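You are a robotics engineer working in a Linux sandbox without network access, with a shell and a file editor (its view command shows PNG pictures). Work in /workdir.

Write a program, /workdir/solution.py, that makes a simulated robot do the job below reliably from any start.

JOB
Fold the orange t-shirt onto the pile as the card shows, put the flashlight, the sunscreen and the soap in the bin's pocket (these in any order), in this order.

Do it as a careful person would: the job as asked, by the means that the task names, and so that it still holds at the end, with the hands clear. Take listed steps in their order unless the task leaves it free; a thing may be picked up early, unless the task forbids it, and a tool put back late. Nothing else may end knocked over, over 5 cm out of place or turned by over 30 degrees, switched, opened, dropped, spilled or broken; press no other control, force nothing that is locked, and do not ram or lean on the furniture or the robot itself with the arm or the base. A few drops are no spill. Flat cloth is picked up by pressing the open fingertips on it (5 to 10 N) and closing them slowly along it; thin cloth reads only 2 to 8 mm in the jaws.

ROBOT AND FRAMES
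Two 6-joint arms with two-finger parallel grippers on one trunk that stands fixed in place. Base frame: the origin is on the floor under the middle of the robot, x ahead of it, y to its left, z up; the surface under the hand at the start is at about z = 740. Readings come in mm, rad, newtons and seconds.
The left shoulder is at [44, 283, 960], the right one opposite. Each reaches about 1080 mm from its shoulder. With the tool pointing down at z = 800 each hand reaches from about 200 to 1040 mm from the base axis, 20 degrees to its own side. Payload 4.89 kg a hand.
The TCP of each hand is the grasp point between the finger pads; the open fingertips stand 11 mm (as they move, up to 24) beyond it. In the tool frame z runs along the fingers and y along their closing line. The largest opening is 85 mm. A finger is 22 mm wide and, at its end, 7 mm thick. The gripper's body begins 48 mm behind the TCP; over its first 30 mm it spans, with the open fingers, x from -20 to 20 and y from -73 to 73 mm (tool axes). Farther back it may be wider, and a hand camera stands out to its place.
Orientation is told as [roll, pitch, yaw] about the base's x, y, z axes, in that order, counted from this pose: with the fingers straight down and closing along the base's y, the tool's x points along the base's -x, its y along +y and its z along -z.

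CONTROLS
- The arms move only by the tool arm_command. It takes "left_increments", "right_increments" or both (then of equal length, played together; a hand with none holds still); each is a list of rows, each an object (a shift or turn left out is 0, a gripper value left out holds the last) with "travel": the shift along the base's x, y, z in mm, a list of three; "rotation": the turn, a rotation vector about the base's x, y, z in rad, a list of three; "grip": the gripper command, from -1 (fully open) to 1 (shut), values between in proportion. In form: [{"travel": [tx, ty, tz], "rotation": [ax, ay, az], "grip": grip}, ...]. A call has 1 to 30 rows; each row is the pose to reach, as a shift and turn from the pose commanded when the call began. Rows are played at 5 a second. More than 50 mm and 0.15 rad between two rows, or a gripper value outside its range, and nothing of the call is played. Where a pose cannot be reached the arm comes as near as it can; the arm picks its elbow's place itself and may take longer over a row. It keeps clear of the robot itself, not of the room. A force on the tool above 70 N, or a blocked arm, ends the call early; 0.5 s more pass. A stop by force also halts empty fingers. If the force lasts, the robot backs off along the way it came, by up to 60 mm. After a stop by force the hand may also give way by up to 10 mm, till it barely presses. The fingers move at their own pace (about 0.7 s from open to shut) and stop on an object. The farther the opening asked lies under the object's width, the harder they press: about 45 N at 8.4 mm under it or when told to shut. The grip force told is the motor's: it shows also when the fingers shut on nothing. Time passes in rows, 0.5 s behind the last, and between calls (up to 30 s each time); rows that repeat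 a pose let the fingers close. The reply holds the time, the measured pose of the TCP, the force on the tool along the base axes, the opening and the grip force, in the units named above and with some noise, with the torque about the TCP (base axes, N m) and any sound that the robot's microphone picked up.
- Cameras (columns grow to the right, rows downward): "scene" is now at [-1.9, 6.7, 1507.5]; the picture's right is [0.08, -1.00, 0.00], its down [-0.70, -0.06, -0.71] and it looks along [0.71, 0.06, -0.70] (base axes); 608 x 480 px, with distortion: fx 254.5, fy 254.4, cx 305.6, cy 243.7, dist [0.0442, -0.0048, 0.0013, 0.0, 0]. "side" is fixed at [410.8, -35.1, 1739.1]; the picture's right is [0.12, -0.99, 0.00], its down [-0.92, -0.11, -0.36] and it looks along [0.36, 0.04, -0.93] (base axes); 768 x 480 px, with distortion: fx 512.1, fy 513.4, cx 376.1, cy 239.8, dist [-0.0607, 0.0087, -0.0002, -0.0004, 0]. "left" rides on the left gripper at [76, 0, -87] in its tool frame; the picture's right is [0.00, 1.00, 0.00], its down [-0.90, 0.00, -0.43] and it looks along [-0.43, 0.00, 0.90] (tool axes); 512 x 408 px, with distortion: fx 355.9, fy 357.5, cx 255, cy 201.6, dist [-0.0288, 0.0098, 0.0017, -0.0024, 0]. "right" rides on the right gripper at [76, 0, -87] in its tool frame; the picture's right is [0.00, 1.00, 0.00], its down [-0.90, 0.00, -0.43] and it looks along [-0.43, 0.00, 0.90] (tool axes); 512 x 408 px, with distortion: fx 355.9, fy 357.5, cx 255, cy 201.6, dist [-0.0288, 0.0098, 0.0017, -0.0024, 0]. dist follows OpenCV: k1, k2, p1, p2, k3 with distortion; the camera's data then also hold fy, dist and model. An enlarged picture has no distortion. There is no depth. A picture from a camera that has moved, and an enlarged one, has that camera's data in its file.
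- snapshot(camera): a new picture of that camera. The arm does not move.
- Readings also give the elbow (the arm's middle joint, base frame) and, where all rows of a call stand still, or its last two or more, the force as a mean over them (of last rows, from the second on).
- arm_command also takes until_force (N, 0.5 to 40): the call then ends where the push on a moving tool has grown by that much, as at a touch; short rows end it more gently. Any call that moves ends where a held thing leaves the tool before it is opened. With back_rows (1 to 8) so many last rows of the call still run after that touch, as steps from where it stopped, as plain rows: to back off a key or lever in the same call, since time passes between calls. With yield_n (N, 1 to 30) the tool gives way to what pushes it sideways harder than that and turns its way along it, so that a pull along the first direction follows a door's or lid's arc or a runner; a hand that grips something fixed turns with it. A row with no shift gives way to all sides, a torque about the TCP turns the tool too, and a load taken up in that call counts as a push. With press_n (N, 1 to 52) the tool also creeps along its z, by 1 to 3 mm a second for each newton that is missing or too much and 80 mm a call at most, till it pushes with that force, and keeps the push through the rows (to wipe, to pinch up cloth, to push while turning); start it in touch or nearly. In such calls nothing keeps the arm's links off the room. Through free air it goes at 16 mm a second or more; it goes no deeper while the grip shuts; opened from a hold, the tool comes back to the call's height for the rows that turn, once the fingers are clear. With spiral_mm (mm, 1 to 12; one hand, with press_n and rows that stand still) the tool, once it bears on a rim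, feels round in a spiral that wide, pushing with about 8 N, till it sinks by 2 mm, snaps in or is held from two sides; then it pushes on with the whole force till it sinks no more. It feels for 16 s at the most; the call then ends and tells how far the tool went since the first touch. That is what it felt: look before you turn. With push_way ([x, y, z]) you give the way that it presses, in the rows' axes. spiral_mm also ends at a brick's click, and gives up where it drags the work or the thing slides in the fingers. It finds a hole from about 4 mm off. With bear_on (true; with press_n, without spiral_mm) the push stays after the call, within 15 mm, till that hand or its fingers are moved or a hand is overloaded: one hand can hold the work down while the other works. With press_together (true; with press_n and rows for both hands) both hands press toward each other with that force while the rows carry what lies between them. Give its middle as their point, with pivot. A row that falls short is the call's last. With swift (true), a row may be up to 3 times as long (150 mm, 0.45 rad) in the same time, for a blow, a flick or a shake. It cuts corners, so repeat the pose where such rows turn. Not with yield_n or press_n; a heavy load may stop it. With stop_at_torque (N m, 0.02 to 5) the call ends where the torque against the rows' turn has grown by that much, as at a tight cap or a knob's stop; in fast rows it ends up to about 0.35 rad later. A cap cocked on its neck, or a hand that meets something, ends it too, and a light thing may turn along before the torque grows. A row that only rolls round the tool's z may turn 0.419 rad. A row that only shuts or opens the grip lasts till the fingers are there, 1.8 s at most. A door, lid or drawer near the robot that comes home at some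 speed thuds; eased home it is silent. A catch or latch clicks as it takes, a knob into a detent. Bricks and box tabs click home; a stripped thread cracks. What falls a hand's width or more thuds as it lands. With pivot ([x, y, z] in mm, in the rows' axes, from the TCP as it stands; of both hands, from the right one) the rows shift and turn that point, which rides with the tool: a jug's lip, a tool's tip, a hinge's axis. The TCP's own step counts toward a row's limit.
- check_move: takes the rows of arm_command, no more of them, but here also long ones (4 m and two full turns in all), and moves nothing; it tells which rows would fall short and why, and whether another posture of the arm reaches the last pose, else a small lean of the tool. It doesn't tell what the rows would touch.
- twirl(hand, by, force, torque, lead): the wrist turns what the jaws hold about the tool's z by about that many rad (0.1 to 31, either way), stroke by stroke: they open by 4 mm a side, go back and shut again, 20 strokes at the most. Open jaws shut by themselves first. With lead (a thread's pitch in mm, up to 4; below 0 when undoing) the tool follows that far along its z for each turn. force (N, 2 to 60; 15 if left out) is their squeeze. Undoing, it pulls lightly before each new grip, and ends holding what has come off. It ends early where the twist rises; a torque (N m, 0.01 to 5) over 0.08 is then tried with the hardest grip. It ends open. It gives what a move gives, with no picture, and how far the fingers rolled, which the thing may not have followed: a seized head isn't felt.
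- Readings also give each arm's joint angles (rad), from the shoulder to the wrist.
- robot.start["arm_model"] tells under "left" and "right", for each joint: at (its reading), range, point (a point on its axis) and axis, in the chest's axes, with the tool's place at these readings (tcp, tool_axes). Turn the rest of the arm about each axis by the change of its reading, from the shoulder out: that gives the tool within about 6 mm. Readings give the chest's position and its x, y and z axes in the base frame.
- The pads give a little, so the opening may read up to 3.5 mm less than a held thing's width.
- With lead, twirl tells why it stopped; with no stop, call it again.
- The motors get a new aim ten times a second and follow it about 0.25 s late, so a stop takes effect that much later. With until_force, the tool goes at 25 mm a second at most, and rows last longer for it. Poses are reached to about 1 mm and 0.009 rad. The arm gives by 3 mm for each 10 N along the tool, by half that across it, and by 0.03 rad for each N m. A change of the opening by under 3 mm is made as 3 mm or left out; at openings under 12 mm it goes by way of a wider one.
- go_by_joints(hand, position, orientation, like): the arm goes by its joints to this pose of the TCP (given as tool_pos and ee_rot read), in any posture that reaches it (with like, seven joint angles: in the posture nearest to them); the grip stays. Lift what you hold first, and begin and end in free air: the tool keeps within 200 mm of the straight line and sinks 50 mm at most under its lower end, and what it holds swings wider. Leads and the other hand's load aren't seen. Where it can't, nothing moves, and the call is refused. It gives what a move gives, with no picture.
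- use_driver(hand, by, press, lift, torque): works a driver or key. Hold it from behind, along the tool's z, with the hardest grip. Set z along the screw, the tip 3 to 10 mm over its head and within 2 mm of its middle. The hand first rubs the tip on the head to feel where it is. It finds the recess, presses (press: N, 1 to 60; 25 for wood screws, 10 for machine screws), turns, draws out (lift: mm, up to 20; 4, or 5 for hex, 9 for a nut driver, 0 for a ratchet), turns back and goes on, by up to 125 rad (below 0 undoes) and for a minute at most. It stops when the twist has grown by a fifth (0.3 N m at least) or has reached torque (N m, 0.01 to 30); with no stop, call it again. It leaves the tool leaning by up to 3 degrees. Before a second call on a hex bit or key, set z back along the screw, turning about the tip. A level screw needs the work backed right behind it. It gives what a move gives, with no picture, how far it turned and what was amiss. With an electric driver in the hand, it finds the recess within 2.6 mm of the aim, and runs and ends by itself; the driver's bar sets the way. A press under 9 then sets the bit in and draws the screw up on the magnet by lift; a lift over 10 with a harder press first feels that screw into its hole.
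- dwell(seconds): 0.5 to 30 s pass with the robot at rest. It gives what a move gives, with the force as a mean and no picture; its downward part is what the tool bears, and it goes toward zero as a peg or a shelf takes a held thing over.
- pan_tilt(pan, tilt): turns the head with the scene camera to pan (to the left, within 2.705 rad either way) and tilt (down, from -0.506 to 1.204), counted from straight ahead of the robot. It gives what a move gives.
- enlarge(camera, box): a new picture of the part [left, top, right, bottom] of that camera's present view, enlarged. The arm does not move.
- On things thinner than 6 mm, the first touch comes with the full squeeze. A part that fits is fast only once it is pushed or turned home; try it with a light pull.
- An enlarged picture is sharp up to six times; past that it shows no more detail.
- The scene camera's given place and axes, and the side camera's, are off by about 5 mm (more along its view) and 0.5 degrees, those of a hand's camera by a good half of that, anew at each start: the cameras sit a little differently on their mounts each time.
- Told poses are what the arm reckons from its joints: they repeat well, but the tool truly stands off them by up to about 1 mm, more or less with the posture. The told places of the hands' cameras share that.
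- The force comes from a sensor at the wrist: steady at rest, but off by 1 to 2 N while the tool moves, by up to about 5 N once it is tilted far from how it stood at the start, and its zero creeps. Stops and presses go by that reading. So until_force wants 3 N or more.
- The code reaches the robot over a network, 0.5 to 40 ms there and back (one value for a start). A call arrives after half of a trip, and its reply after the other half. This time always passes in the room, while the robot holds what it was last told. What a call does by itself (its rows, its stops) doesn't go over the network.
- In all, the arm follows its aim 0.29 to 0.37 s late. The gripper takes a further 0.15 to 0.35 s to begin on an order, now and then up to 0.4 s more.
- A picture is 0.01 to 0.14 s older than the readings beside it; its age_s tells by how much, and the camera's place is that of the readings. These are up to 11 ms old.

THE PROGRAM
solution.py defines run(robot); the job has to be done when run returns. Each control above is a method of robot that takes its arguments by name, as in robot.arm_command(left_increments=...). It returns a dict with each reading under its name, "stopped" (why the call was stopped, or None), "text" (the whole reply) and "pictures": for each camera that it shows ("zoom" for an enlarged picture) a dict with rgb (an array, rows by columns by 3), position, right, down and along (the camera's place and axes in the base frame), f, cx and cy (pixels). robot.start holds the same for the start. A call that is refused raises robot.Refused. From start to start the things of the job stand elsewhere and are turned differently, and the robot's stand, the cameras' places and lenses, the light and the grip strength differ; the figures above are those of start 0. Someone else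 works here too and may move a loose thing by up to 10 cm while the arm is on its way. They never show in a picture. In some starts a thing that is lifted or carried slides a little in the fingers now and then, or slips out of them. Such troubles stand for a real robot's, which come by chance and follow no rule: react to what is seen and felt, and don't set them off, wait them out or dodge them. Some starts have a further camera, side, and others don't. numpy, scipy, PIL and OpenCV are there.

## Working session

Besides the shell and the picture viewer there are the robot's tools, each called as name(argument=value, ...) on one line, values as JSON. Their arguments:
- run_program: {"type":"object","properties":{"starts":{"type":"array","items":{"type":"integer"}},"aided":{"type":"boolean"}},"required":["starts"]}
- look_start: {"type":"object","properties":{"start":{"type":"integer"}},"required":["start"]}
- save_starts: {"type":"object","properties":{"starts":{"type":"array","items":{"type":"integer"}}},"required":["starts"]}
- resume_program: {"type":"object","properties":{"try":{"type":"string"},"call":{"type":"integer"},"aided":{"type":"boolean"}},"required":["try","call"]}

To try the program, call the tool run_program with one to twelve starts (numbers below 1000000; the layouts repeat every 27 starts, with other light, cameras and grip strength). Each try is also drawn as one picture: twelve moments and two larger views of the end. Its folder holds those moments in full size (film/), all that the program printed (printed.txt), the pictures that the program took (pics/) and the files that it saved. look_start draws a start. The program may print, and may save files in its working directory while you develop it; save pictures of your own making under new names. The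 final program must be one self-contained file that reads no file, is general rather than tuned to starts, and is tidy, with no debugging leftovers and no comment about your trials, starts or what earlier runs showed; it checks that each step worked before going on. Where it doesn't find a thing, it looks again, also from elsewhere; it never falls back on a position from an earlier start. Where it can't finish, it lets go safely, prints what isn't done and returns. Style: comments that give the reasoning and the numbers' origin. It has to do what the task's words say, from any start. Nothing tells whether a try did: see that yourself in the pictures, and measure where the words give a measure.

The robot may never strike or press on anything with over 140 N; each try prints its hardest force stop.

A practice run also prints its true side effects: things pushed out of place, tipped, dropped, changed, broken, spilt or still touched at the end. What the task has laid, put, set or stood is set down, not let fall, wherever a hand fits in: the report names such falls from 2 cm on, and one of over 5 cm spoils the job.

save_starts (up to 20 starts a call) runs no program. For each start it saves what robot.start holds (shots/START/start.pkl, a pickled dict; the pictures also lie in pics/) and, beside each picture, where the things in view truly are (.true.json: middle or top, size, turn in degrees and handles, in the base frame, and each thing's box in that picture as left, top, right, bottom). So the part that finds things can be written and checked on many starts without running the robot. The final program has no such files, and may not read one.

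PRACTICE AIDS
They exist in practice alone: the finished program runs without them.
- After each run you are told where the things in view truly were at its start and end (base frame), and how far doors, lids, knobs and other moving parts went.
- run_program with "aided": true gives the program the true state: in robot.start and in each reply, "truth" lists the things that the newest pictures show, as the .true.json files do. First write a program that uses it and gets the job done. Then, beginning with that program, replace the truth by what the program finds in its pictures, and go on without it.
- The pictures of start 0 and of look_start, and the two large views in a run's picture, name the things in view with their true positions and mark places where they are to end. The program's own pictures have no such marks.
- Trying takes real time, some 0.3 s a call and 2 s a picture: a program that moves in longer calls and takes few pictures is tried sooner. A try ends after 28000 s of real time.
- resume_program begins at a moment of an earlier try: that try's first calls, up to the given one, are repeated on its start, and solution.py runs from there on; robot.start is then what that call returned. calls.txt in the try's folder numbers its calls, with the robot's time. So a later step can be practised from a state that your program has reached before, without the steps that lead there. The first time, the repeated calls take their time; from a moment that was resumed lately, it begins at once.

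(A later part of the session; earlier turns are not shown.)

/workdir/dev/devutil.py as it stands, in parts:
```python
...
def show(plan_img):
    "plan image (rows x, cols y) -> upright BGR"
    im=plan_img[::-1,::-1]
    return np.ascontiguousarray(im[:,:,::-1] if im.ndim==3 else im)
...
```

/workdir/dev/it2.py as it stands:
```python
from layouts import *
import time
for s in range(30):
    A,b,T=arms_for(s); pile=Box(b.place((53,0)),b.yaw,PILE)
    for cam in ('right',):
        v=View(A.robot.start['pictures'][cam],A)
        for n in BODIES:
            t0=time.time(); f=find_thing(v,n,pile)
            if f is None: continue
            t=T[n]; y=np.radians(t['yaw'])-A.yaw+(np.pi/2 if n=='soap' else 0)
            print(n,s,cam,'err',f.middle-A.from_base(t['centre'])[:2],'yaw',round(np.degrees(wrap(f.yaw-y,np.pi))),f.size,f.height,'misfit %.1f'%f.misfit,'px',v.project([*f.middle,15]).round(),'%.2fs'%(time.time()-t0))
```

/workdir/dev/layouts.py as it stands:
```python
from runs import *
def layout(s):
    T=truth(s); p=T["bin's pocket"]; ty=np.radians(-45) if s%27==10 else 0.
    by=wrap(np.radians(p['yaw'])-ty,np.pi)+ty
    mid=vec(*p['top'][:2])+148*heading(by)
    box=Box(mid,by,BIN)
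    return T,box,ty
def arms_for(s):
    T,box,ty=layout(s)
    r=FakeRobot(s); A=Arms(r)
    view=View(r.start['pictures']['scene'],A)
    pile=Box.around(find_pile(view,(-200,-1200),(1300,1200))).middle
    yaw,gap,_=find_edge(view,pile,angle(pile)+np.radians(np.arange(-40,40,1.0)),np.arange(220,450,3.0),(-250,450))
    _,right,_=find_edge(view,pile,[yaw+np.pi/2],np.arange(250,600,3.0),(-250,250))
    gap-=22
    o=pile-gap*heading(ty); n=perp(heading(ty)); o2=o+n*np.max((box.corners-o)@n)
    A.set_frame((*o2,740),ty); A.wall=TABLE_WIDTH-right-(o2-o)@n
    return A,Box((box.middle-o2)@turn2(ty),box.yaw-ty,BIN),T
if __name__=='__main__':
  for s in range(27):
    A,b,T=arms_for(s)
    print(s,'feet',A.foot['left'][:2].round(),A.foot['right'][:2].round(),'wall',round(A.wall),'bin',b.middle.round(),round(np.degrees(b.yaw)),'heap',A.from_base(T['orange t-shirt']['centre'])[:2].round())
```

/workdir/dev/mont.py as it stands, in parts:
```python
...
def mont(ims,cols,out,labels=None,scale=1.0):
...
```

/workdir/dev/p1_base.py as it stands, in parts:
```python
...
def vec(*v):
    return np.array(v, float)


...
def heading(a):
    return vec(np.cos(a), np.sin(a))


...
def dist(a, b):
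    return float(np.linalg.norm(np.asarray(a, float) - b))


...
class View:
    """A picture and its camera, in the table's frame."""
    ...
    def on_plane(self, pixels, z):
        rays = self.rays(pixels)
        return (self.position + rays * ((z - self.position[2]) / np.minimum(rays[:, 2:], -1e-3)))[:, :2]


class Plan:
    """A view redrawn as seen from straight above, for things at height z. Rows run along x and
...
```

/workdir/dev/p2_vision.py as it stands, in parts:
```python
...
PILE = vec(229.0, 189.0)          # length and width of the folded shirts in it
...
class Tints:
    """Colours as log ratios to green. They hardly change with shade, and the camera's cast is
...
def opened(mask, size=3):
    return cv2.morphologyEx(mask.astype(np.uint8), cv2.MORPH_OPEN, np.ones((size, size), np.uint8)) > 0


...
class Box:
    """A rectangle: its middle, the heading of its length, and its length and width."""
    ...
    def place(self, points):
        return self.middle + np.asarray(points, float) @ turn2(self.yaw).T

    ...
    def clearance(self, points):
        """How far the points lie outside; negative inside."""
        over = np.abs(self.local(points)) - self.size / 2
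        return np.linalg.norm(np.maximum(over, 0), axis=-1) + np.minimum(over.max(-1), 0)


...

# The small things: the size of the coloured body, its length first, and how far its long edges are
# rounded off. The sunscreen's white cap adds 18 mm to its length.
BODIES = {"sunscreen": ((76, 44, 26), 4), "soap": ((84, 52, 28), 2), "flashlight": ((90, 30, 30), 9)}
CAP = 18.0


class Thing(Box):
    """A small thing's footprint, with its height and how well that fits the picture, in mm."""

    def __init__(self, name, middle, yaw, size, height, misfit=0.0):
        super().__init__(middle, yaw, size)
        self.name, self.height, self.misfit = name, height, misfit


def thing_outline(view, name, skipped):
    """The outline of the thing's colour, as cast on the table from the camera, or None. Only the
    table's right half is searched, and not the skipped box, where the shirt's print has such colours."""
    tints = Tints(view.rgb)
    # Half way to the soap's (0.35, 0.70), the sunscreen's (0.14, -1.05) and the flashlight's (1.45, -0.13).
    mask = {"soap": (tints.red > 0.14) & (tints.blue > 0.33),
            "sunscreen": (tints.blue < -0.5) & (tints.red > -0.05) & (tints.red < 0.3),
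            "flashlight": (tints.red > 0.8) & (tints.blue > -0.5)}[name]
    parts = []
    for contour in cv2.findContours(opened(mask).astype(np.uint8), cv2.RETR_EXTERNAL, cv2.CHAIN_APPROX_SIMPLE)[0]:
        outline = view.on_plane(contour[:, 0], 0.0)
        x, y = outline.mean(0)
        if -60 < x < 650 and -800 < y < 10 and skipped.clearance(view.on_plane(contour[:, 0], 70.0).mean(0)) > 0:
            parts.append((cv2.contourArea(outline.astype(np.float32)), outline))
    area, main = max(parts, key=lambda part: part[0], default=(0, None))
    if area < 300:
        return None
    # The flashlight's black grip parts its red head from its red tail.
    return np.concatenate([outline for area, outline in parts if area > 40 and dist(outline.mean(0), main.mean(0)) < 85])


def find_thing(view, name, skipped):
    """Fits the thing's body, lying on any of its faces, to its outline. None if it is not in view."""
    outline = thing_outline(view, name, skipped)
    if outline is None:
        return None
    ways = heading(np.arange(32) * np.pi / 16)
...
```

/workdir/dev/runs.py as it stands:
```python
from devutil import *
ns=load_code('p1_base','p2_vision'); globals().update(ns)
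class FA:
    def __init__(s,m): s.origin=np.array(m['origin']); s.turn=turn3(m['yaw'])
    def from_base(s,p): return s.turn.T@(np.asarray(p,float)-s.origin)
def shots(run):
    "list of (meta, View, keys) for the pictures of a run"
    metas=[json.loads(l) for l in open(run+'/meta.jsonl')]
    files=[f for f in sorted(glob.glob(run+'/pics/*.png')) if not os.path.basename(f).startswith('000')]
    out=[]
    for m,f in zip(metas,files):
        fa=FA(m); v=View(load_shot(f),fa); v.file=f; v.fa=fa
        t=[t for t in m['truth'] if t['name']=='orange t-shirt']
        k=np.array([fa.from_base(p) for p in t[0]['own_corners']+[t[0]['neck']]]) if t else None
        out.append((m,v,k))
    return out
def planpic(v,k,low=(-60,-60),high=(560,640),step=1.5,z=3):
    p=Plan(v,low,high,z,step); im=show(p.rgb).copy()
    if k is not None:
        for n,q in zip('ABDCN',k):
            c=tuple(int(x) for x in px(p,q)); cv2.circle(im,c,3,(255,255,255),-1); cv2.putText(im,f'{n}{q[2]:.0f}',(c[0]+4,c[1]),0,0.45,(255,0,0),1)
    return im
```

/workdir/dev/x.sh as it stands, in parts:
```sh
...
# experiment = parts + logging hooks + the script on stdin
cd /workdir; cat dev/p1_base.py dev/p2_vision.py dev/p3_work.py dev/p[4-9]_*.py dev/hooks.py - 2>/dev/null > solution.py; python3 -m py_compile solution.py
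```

View /workdir/view/a.png

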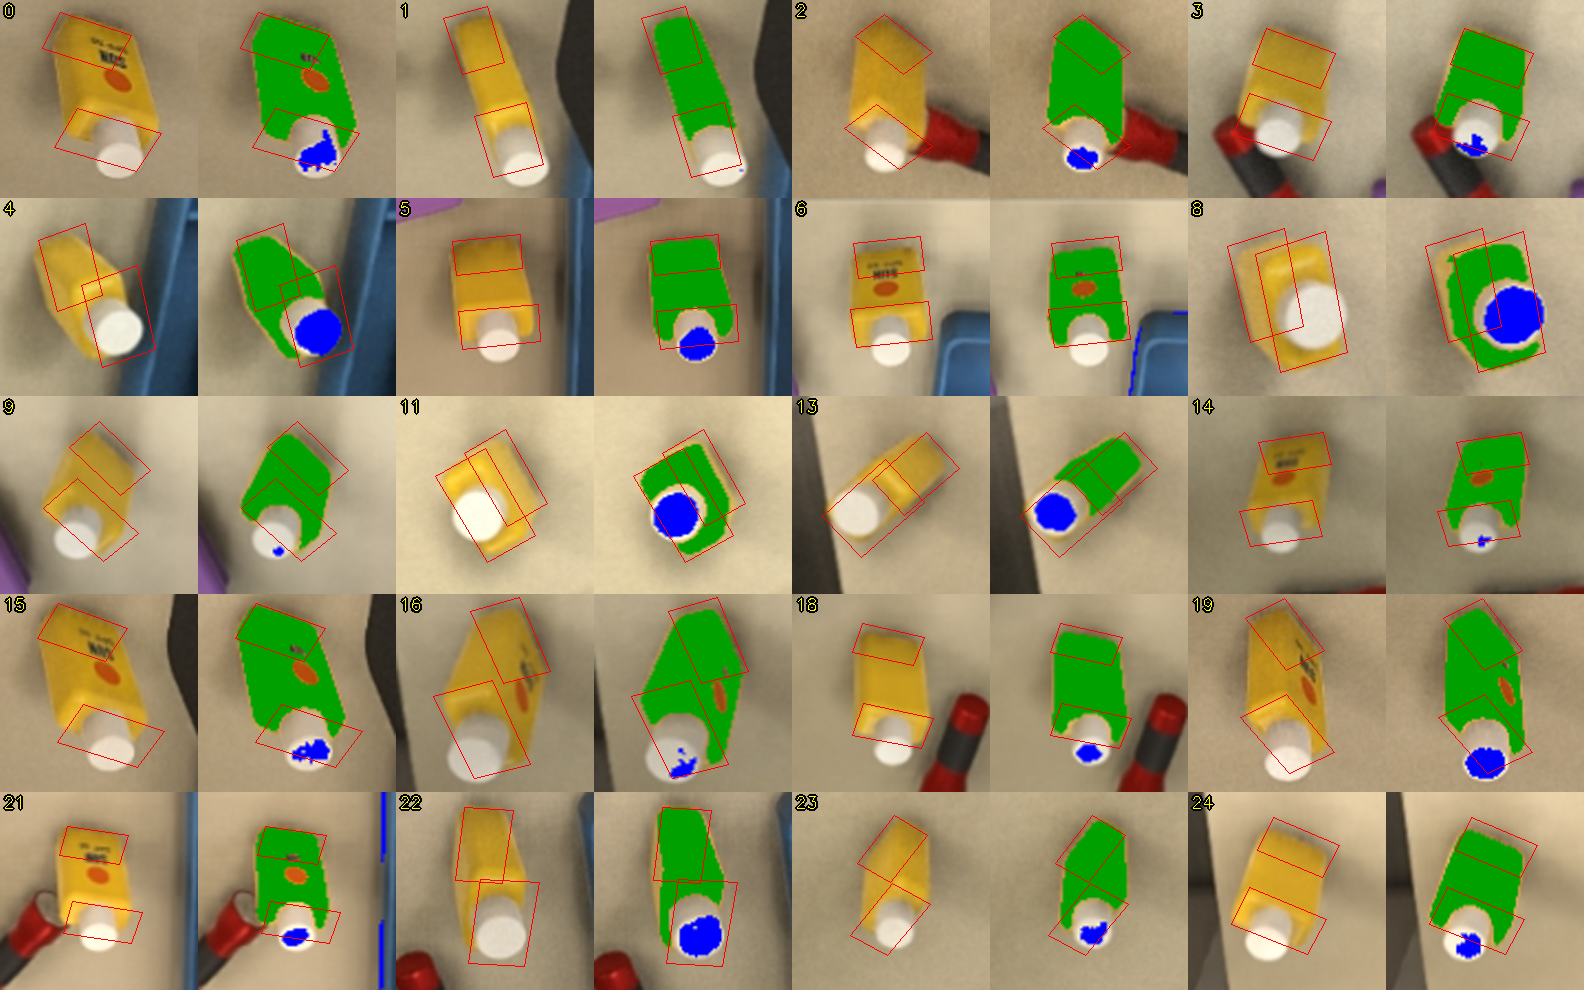

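```bash
cd /workdir/dev; python3 - <<'E'
s=open('p2_vision.py').read()
s=s[:s.index("# The small things:")]
s+='''# The small things: the size of the coloured body, its length first, and how far its long edges are
# rounded off. The sunscreen's white cap, 22 mm across, makes it 94 mm long.
BODIES = {"sunscreen": ((71, 44, 26), 4), "soap": ((84, 52, 28), 2), "flashlight": ((90, 30, 30), 9)}
CAP = np.array([(*(11 * heading(a)), z) for a in np.arange(12) * np.pi / 6 for z in (71, 94)])


class Thing(Box):
    """A small thing's footprint, its height, and the part of its picture that these explain."""

    def __init__(self, name, middle, yaw, size, height, match=1.0):
        super().__init__(middle, yaw, size)
        self.name, self.height, self.match = name, height, match


def thing_outline(view, name, pile):
    """The outline of the thing's colour, as cast on the table from the camera, or None. It is
    sought from the bin rightwards, but not on the pile, where the shirt's print has such colours."""
    tints = Tints(view.rgb)
    # The soap reads (0.35, 0.70), the sunscreen (0.14, -0.7 to -1.2) and the flashlight (1.45, -0.13).
    mask = {"soap": (tints.red > 0.14) & (tints.blue > 0.33),
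            "sunscreen": (tints.blue < -0.36) & (tints.red > -0.05) & (tints.red < 0.3),
            "flashlight": (tints.red > 0.8) & (tints.blue > -0.5)}[name]
    parts = []
    for contour in cv2.findContours(opened(mask).astype(np.uint8), cv2.RETR_EXTERNAL, cv2.CHAIN_APPROX_SIMPLE)[0]:
        outline = view.on_plane(contour[:, 0], 0.0).astype(np.float32)
        x, y = outline.mean(0)
        if -100 < x < 650 and -800 < y < 10 and pile.clearance(view.on_plane(contour[:, 0], 70.0).mean(0)) > 0:
            parts.append(outline)
    main = max(parts, key=cv2.contourArea, default=None)
    if main is None or cv2.contourArea(main) < 300:
        return None
    if name != "flashlight":
        return main
    # A black grip parts its red head from its red tail.
    return cv2.convexHull(np.concatenate([part for part in parts if dist(part.mean(0), main.mean(0)) < 85]))[:, 0]


def find_thing(view, name, pile):
    """Draws the thing lying on each of its faces and turned every way, and returns what covers its
    outline best; None if it is not in view."""
    outline = thing_outline(view, name, pile)
    if outline is None:
        return None
    camera, low = view.position, outline.min(0) - 60

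    def drawn(shape, hiding=None):
        image = np.zeros((np.ptp(outline, axis=0).astype(int) + 120)[::-1], np.uint8)
        for points, value in ((shape, 1), (hiding, 0))[:1 if hiding is None else 2]:
            cv2.fillPoly(image, [np.round(8 * (points - low)).astype(np.int32)], value, shift=3)
        moments = cv2.moments(image)
        return image, vec(moments["m10"], moments["m01"]) / max(moments["m00"], 1)

    def cast(box, corners):
        points = camera[:2] + (box.place(corners[:, :2]) - camera[:2]) * camera[2] / (camera[2] - corners[:, 2:])
        return cv2.convexHull(points.astype(np.float32))[:, 0]

    seen, middle = drawn(outline)
    size, round_by = BODIES[name]
    body = np.array([np.multiply(signs, np.subtract(size, cut) / 2) for signs in itertools.product((-1, 1), repeat=3)
                     for cut in ((0, 2 * round_by, 0), (0, 0, 2 * round_by))])
    fits = []
    for order in ((0, 1, 2), (1, 2, 0), (0, 2, 1)):
        length, width, height = np.take(size, order)
        corners, box = body[:, order] + (0, 0, height / 2), Box(middle + low)
        capped = name == "sunscreen" and order[2] == 0
        for box.yaw in np.radians(np.arange(0, 180, 3)):
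            for _ in range(2 if box.yaw else 5):
                image, found = drawn(cast(box, corners), cast(box, CAP) if capped else None)
                box.middle = box.middle + (middle - found) * (1 - height / 2 / camera[2])
            # Lying down, the sunscreen may have its cap at either end.
            footprint = (length + 46 * (name == "sunscreen" and not capped), width)
            fits.append(Thing(name, box.middle, box.yaw, footprint, 94 if capped else height,
                              np.sum(image & seen) / np.sum(image | seen)))
    return max(fits, key=lambda thing: thing.match)
'''
open('p2_vision.py','w').write(s)
E
sed -i "s/'misfit %.1f'%f.misfit/'m %.2f'%f.match/" it2.py; python3 it2.py | sort -k1,1 -k2,2n | sed 's/right //' | awk '/^sun/ || NR%3==0'
```

```text
flashlight 2 err [-3.7 -0.7] yaw -1 [90. 30.] 30 m 0.66 px [277. 350.] 0.04s
flashlight 5 err [-1.9  0.9] yaw 72 [90. 30.] 30 m 0.79 px [294. 110.] 0.04s
flashlight 9 err [  3.  -10.6] yaw 2 [90. 30.] 30 m 0.80 px [221. 317.] 0.04s
flashlight 13 err [-4.6 -1.2] yaw -4 [90. 30.] 30 m 0.79 px [222. 275.] 0.04s
flashlight 16 err [ 6.4 -2.1] yaw 4 [90. 30.] 30 m 0.85 px [309. 351.] 0.05s
flashlight 20 err [3.5 2.5] yaw -5 [90. 30.] 30 m 0.77 px [167. 318.] 0.05s
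flashlight 23 err [0.3 5. ] yaw -1 [90. 30.] 30 m 0.76 px [293. 180.] 0.04s
flashlight 26 err [8.7 4. ] yaw -13 [90. 30.] 30 m 0.40 px [229. 352.] 0.04s
flashlight 29 err [ 5.8 -2.8] yaw 5 [90. 30.] 30 m 0.69 px [251. 313.] 0.04s
soap 2 err [-2.1 -0.6] yaw 0 [84. 52.] 28 m 0.82 px [222. 225.] 0.05s
soap 5 err [-0.1 -2. ] yaw -2 [84. 52.] 28 m 0.87 px [254. 193.] 0.05s
soap 8 err [3.5 1.4] yaw 1 [84. 52.] 28 m 0.87 px [322. 188.] 0.04s
soap 11 err [ 1.5 -2. ] yaw -6 [84. 52.] 28 m 0.84 px [251. 204.] 0.05s
soap 14 err [-16.5   1.9] yaw 8 [52. 28.] 84 m 0.84 px [246. 175.] 0.05s
soap 17 err [-17.7 -56.1] yaw -50 [84. 28.] 52 m 0.25 px [496. 340.] 0.04s
soap 20 err [-6.6  3.6] yaw 2 [84. 28.] 52 m 0.84 px [156. 231.] 0.05s
soap 23 err [-1.1  2.2] yaw -1 [84. 52.] 28 m 0.91 px [269.  89.] 0.05s
soap 26 err [5.8 1.5] yaw -6 [84. 52.] 28 m 0.83 px [170. 245.] 0.05s
soap 29 err [ 4.3 -2.8] yaw 3 [84. 52.] 28 m 0.87 px [195. 187.] 0.05s
sunscreen 0 err [-1.5  3.2] yaw -6 [44. 26.] 94 m 0.92 px [313. 282.] 0.05s
sunscreen 1 err [3.4 4.5] yaw -2 [44. 26.] 94 m 0.89 px [353. 299.] 0.05s
sunscreen 2 err [-0.8 -1.8] yaw -11 [44. 26.] 94 m 0.91 px [238. 309.] 0.05s
sunscreen 3 err [-4. -1.] yaw 7 [44. 26.] 94 m 0.86 px [222. 219.] 0.05s
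sunscreen 4 err [ 2.6 -4.4] yaw 6 [44. 26.] 94 m 0.89 px [371. 157.] 0.05s
sunscreen 5 err [ 1.2 -1.7] yaw 5 [44. 26.] 94 m 0.91 px [292. 247.] 0.05s
sunscreen 6 err [ 6.1 -1.2] yaw 2 [44. 26.] 94 m 0.89 px [265. 238.] 0.05s
sunscreen 8 err [3.1 2. ] yaw 7 [44. 26.] 94 m 0.83 px [328.  71.] 0.05s
sunscreen 9 err [ 3.3 -6.1] yaw -15 [44. 26.] 94 m 0.88 px [197. 208.] 0.05s
sunscreen 10 err [ 2.1 -5.2] yaw 15 [44. 26.] 94 m 0.63 px [485. 112.] 0.05s
sunscreen 11 err [ 2.  -1.9] yaw -10 [44. 26.] 94 m 0.80 px [204. 101.] 0.05s
sunscreen 13 err [-3.9 -1. ] yaw 1 [44. 26.] 94 m 0.66 px [145. 119.] 0.04s
sunscreen 14 err [-0.4  0.9] yaw 23 [44. 26.] 94 m 0.89 px [210. 252.] 0.05s
sunscreen 15 err [-3.1 -3.2] yaw -7 [44. 26.] 94 m 0.92 px [327. 294.] 0.05s
sunscreen 16 err [ 3.5 -0.6] yaw -5 [44. 26.] 94 m 0.91 px [191. 236.] 0.05s
sunscreen 18 err [4.6 0.4] yaw -12 [44. 26.] 94 m 0.93 px [270. 298.] 0.05s
sunscreen 19 err [ 4.1 -0.5] yaw -6 [44. 26.] 94 m 0.93 px [263. 294.] 0.05s
sunscreen 20 err [13.4 -3.4] yaw -32 [117.  44.] 26 m 0.59 px [180. 394.] 0.05s
sunscreen 21 err [-2.2 -4.2] yaw 14 [44. 26.] 94 m 0.90 px [284. 286.] 0.05s
sunscreen 22 err [-1.2 -2.7] yaw 7 [44. 26.] 94 m 0.89 px [300. 216.] 0.05s
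sunscreen 23 err [-1.6  2.7] yaw 7 [44. 26.] 94 m 0.89 px [251. 246.] 0.05s
sunscreen 24 err [ 3.5 -4.4] yaw 12 [44. 26.] 94 m 0.87 px [197. 243.] 0.05s
sunscreen 25 err [7.7 1.2] yaw 3 [44. 26.] 94 m 0.90 px [336. 340.] 0.05s
sunscreen 26 err [8.1 3.8] yaw 5 [44. 26.] 94 m 0.92 px [281. 331.] 0.05s
sunscreen 27 err [-4.2  1.7] yaw -18 [44. 26.] 94 m 0.91 px [255. 302.] 0.05s
sunscreen 28 err [-1.8 -1.7] yaw -5 [44. 26.] 94 m 0.86 px [252. 341.] 0.05s
sunscreen 29 err [ 7.7 -3.5] yaw -5 [44. 26.] 94 m 0.92 px [213. 272.] 0.05s
```

```bash
cd /workdir/dev; python3 - <<'E'
s=open('p2_vision.py').read()
s=s[:s.index("def find_thing(")]
s+='''def find_thing(view, name, pile):
    """Draws the thing lying on each of its faces and turned every way, and returns what covers its
    outline best; None if it is not in view."""
    outline = thing_outline(view, name, pile)
    if outline is None:
        return None
    camera, low = view.position, outline.min(0) - 60

    def drawn(shape, *hiding):
        image = np.zeros((np.ptp(outline, axis=0).astype(int) + 120)[::-1], np.uint8)
        for points in (shape, *hiding):
            cv2.fillPoly(image, [np.round(8 * (points - low)).astype(np.int32)], int(points is shape), shift=3)
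        moments = cv2.moments(image)
        return image, vec(moments["m10"], moments["m01"]) / max(moments["m00"], 1)

    def cast(box, corners):
        points = camera[:2] + (box.place(corners[:, :2]) - camera[:2]) * camera[2] / (camera[2] - corners[:, 2:])
        return cv2.convexHull(points.astype(np.float32))[:, 0]

    seen, middle = drawn(outline)
    size, round_by = BODIES[name]
    fits = []
    for order in ((0, 1, 2), (1, 2, 0), (0, 2, 1)):
        length, width, height = np.take(size, order)
        capped = name == "sunscreen" and order[2] == 0
        box, blur = Box(middle + low), 0.0
        for box.yaw in np.radians(np.arange(0, 180, 3)):
            for _ in range(2 if box.yaw else 6):
                body = np.array([np.multiply(signs, (np.subtract(size, cut) / 2 + blur)) for signs in
                                 itertools.product((-1, 1), repeat=3) for cut in ((0, 2 * round_by, 0), (0, 0, 2 * round_by))])
                image, found = drawn(cast(box, body[:, order] + (0, 0, height / 2)), *[cast(box, CAP)] * capped)
                box.middle = box.middle + (middle - found) * (1 - height / 2 / camera[2])
                # Blur makes a strong colour spread, by up to 2 mm.
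                blur = np.clip(blur + 8 * (1 - image.sum() / seen.sum()), -1, 2)
            # Lying down, the sunscreen may have its cap at either end.
            footprint = (length + 46 * (name == "sunscreen" and not capped), width)
            fits.append(Thing(name, box.middle, box.yaw, footprint, 94 if capped else height,
                              np.sum(image & seen) / np.sum(image | seen)))
    # The way in which it stands as a rule gets the benefit of the doubt.
    return max(fits, key=lambda thing: thing.match + 0.08 * (thing.height in (94, size[2] * (name != "sunscreen"))))
'''
open('p2_vision.py','w').write(s)
E
python3 it2.py | sort -k1,1 -k2,2n | sed 's/right //' | awk '{print}' | cut -c1-75 | sed 's/ px.*//' | paste - - | column -t -s$'\t'
```

```text
bash: column: command not found
```

```bash
cd /workdir/dev; python3 it2.py | sort -k1,1 -k2,2n | sed 's/right //; s/ px.*//; s/flashlight/f/; s/sunscreen/su/' | paste - - -
```

```text
f 0 err [-3.9  3.7] yaw -3 [90. 30.] 30 m 0.81	f 1 err [0.6 0.9] yaw 2 [90. 30.] 30 m 0.88	f 2 err [-3.1 -0.6] yaw 2 [90. 30.] 30 m 0.74
f 3 err [0.2 1.9] yaw 1 [90. 30.] 30 m 0.77	f 4 err [ 0.5 -6.3] yaw -1 [90. 30.] 30 m 0.52	f 5 err [-1.7  1.3] yaw 72 [90. 30.] 30 m 0.85
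f 6 err [10.9 -7.1] yaw 2 [90. 30.] 30 m 0.85	f 8 err [9.1 1.4] yaw 0 [90. 30.] 30 m 0.85	f 9 err [  3.1 -10.6] yaw 2 [90. 30.] 30 m 0.87
f 10 err [-4.5  4.3] yaw 0 [90. 30.] 30 m 0.85	f 11 err [ 2.7 -1. ] yaw -3 [90. 30.] 30 m 0.59	f 13 err [-4.6 -1. ] yaw -4 [90. 30.] 30 m 0.86
f 14 err [-5.1  4. ] yaw -5 [90. 30.] 30 m 0.81	f 15 err [-3.6 -2.7] yaw 6 [90. 30.] 30 m 0.49	f 16 err [ 6.7 -2.3] yaw 1 [90. 30.] 30 m 0.90
f 18 err [ 7.3 -0.3] yaw 1 [90. 30.] 30 m 0.86	f 19 err [ 2.1 -0.4] yaw 2 [90. 30.] 30 m 0.66	f 20 err [3.6 2.4] yaw -2 [90. 30.] 30 m 0.85
f 21 err [-3.  -5.6] yaw 0 [90. 30.] 30 m 0.57	f 22 err [-0.  -1.2] yaw -2 [90. 30.] 30 m 0.88	f 23 err [0.7 5. ] yaw -1 [90. 30.] 30 m 0.84
f 24 err [ 4.1 -6.7] yaw 2 [90. 30.] 30 m 0.60	f 25 err [ 7.2 -0.2] yaw -1 [90. 30.] 30 m 0.90	f 26 err [9.1 3.8] yaw -4 [90. 30.] 30 m 0.45
f 27 err [-5.1  2.5] yaw 0 [90. 30.] 30 m 0.72	f 28 err [-3.9 -3.2] yaw 5 [90. 30.] 30 m 0.89	f 29 err [ 5.7 -2.4] yaw 5 [90. 30.] 30 m 0.77
soap 0 err [-2.4  3.8] yaw 3 [84. 52.] 28 m 0.91	soap 1 err [0.2 3.3] yaw 0 [84. 52.] 28 m 0.93	soap 2 err [-2.  -0.1] yaw -3 [84. 52.] 28 m 0.88
soap 3 err [-5.5 -0.8] yaw 0 [84. 52.] 28 m 0.89	soap 4 err [ 0.5 -3.2] yaw -1 [84. 52.] 28 m 0.91	soap 5 err [-0.2 -2.3] yaw 1 [84. 52.] 28 m 0.92
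soap 6 err [ 6. -4.] yaw -3 [84. 52.] 28 m 0.87	soap 7 err [-17.7   8.8] yaw 30 [84. 52.] 28 m 0.40	soap 8 err [3.8 1.5] yaw 1 [84. 52.] 28 m 0.93
soap 9 err [ 2.6 -6.8] yaw 2 [84. 52.] 28 m 0.87	soap 10 err [-3.2  1.3] yaw 0 [84. 52.] 28 m 0.93	soap 11 err [ 1.8 -2. ] yaw 3 [84. 52.] 28 m 0.90
soap 12 err [7.5 0.2] yaw 1 [84. 52.] 28 m 0.89	soap 13 err [-3.5 -2.7] yaw -1 [84. 52.] 28 m 0.92	soap 14 err [-1.3  1. ] yaw 2 [84. 52.] 28 m 0.87
soap 15 err [-3.2 -0.8] yaw 2 [84. 52.] 28 m 0.88	soap 16 err [3.3 2. ] yaw 2 [84. 52.] 28 m 0.92	soap 17 err [ -0.6 -40.7] yaw -50 [84. 52.] 28 m 0.23
soap 18 err [ 1.2 -0.8] yaw 3 [84. 52.] 28 m 0.89	soap 19 err [ 2.2 -0.5] yaw 0 [84. 52.] 28 m 0.92	soap 20 err [ 2.4 -0.9] yaw 2 [84. 52.] 28 m 0.91
soap 21 err [-2.2 -4. ] yaw -1 [84. 52.] 28 m 0.90	soap 22 err [-2.5 -4.1] yaw 4 [84. 52.] 28 m 0.91	soap 23 err [-0.9  2.4] yaw -1 [84. 52.] 28 m 0.97
soap 24 err [ 3.6 -5.4] yaw 1 [84. 52.] 28 m 0.90	soap 25 err [3.7 0.2] yaw 1 [84. 52.] 28 m 0.94	soap 26 err [6.1 1.5] yaw 0 [84. 52.] 28 m 0.89
soap 27 err [-3.4  1.1] yaw 3 [84. 52.] 28 m 0.88	soap 28 err [-2.7 -0.7] yaw 0 [84. 52.] 28 m 0.87	soap 29 err [ 4.1 -2.6] yaw 0 [84. 52.] 28 m 0.92
su 0 err [-1.8  3.2] yaw 0 [44. 26.] 94 m 0.94	su 1 err [3.3 4.7] yaw 1 [44. 26.] 94 m 0.91	su 2 err [-1.9 -1.7] yaw 7 [44. 26.] 94 m 0.93
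su 3 err [-3.8 -1.4] yaw 4 [44. 26.] 94 m 0.92	su 4 err [ 2.6 -4.7] yaw 0 [44. 26.] 94 m 0.93	su 5 err [ 1.4 -1.9] yaw 2 [44. 26.] 94 m 0.94
su 6 err [ 6.1 -1.1] yaw 2 [44. 26.] 94 m 0.94	su 8 err [3.  2.1] yaw -5 [44. 26.] 94 m 0.89	su 9 err [ 2.8 -5.6] yaw 0 [44. 26.] 94 m 0.94
su 10 err [ 2.  -5.5] yaw 15 [44. 26.] 94 m 0.66	su 11 err [ 1.7 -2.2] yaw -1 [44. 26.] 94 m 0.91	su 13 err [-2.9 -3.4] yaw -2 [44. 26.] 94 m 0.82
su 14 err [-1.5  1.1] yaw 5 [44. 26.] 94 m 0.94	su 15 err [-3.3 -3. ] yaw 2 [44. 26.] 94 m 0.94	su 16 err [ 3.2 -0.7] yaw 4 [44. 26.] 94 m 0.92
su 18 err [4.4 0.3] yaw -6 [44. 26.] 94 m 0.94	su 19 err [ 3.6 -0.5] yaw 3 [44. 26.] 94 m 0.94	su 20 err [-13.9   3.2] yaw -11 [44. 26.] 94 m 0.61
su 21 err [-1.7 -4.3] yaw 2 [44. 26.] 94 m 0.94	su 22 err [-1.3 -2.5] yaw 4 [44. 26.] 94 m 0.92	su 23 err [-1.5  2.9] yaw 1 [44. 26.] 94 m 0.92
su 24 err [ 3.2 -5.3] yaw 3 [44. 26.] 94 m 0.93	su 25 err [7.6 0.7] yaw 3 [44. 26.] 94 m 0.90	su 26 err [8.1 3.5] yaw -1 [44. 26.] 94 m 0.94
su 27 err [-4.9  1.3] yaw -6 [44. 26.] 94 m 0.94	su 28 err [-2.8 -1.6] yaw 1 [44. 26.] 94 m 0.88	su 29 err [ 7.2 -3.3] yaw -2 [44. 26.] 94 m 0.93
```

```bash
cd /workdir/dev; cat > it4.py <<'E'
from layouts import *
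ims=[];lab=[]
for s in (4,11,15,19,21,24,26,0):
    A,b,T=arms_for(s); pile=Box(b.place((53,0)),b.yaw,PILE); v=View(A.robot.start['pictures']['right'],A)
    f=find_thing(v,'flashlight',pile); o=thing_outline(v,'flashlight',pile)
    p=Plan(v,f.middle-90,f.middle+90,0,0.6); im=show(p.rgb).copy(); cv2.polylines(im,[px(p,o)],True,(0,255,0),1)
    ims.append(im); lab.append(f'{s} {f.match:.2f}')
mont(ims,4,'/workdir/view/a.png',lab,1.0)
E
python3 it4.py
```

```text
(no output)
```

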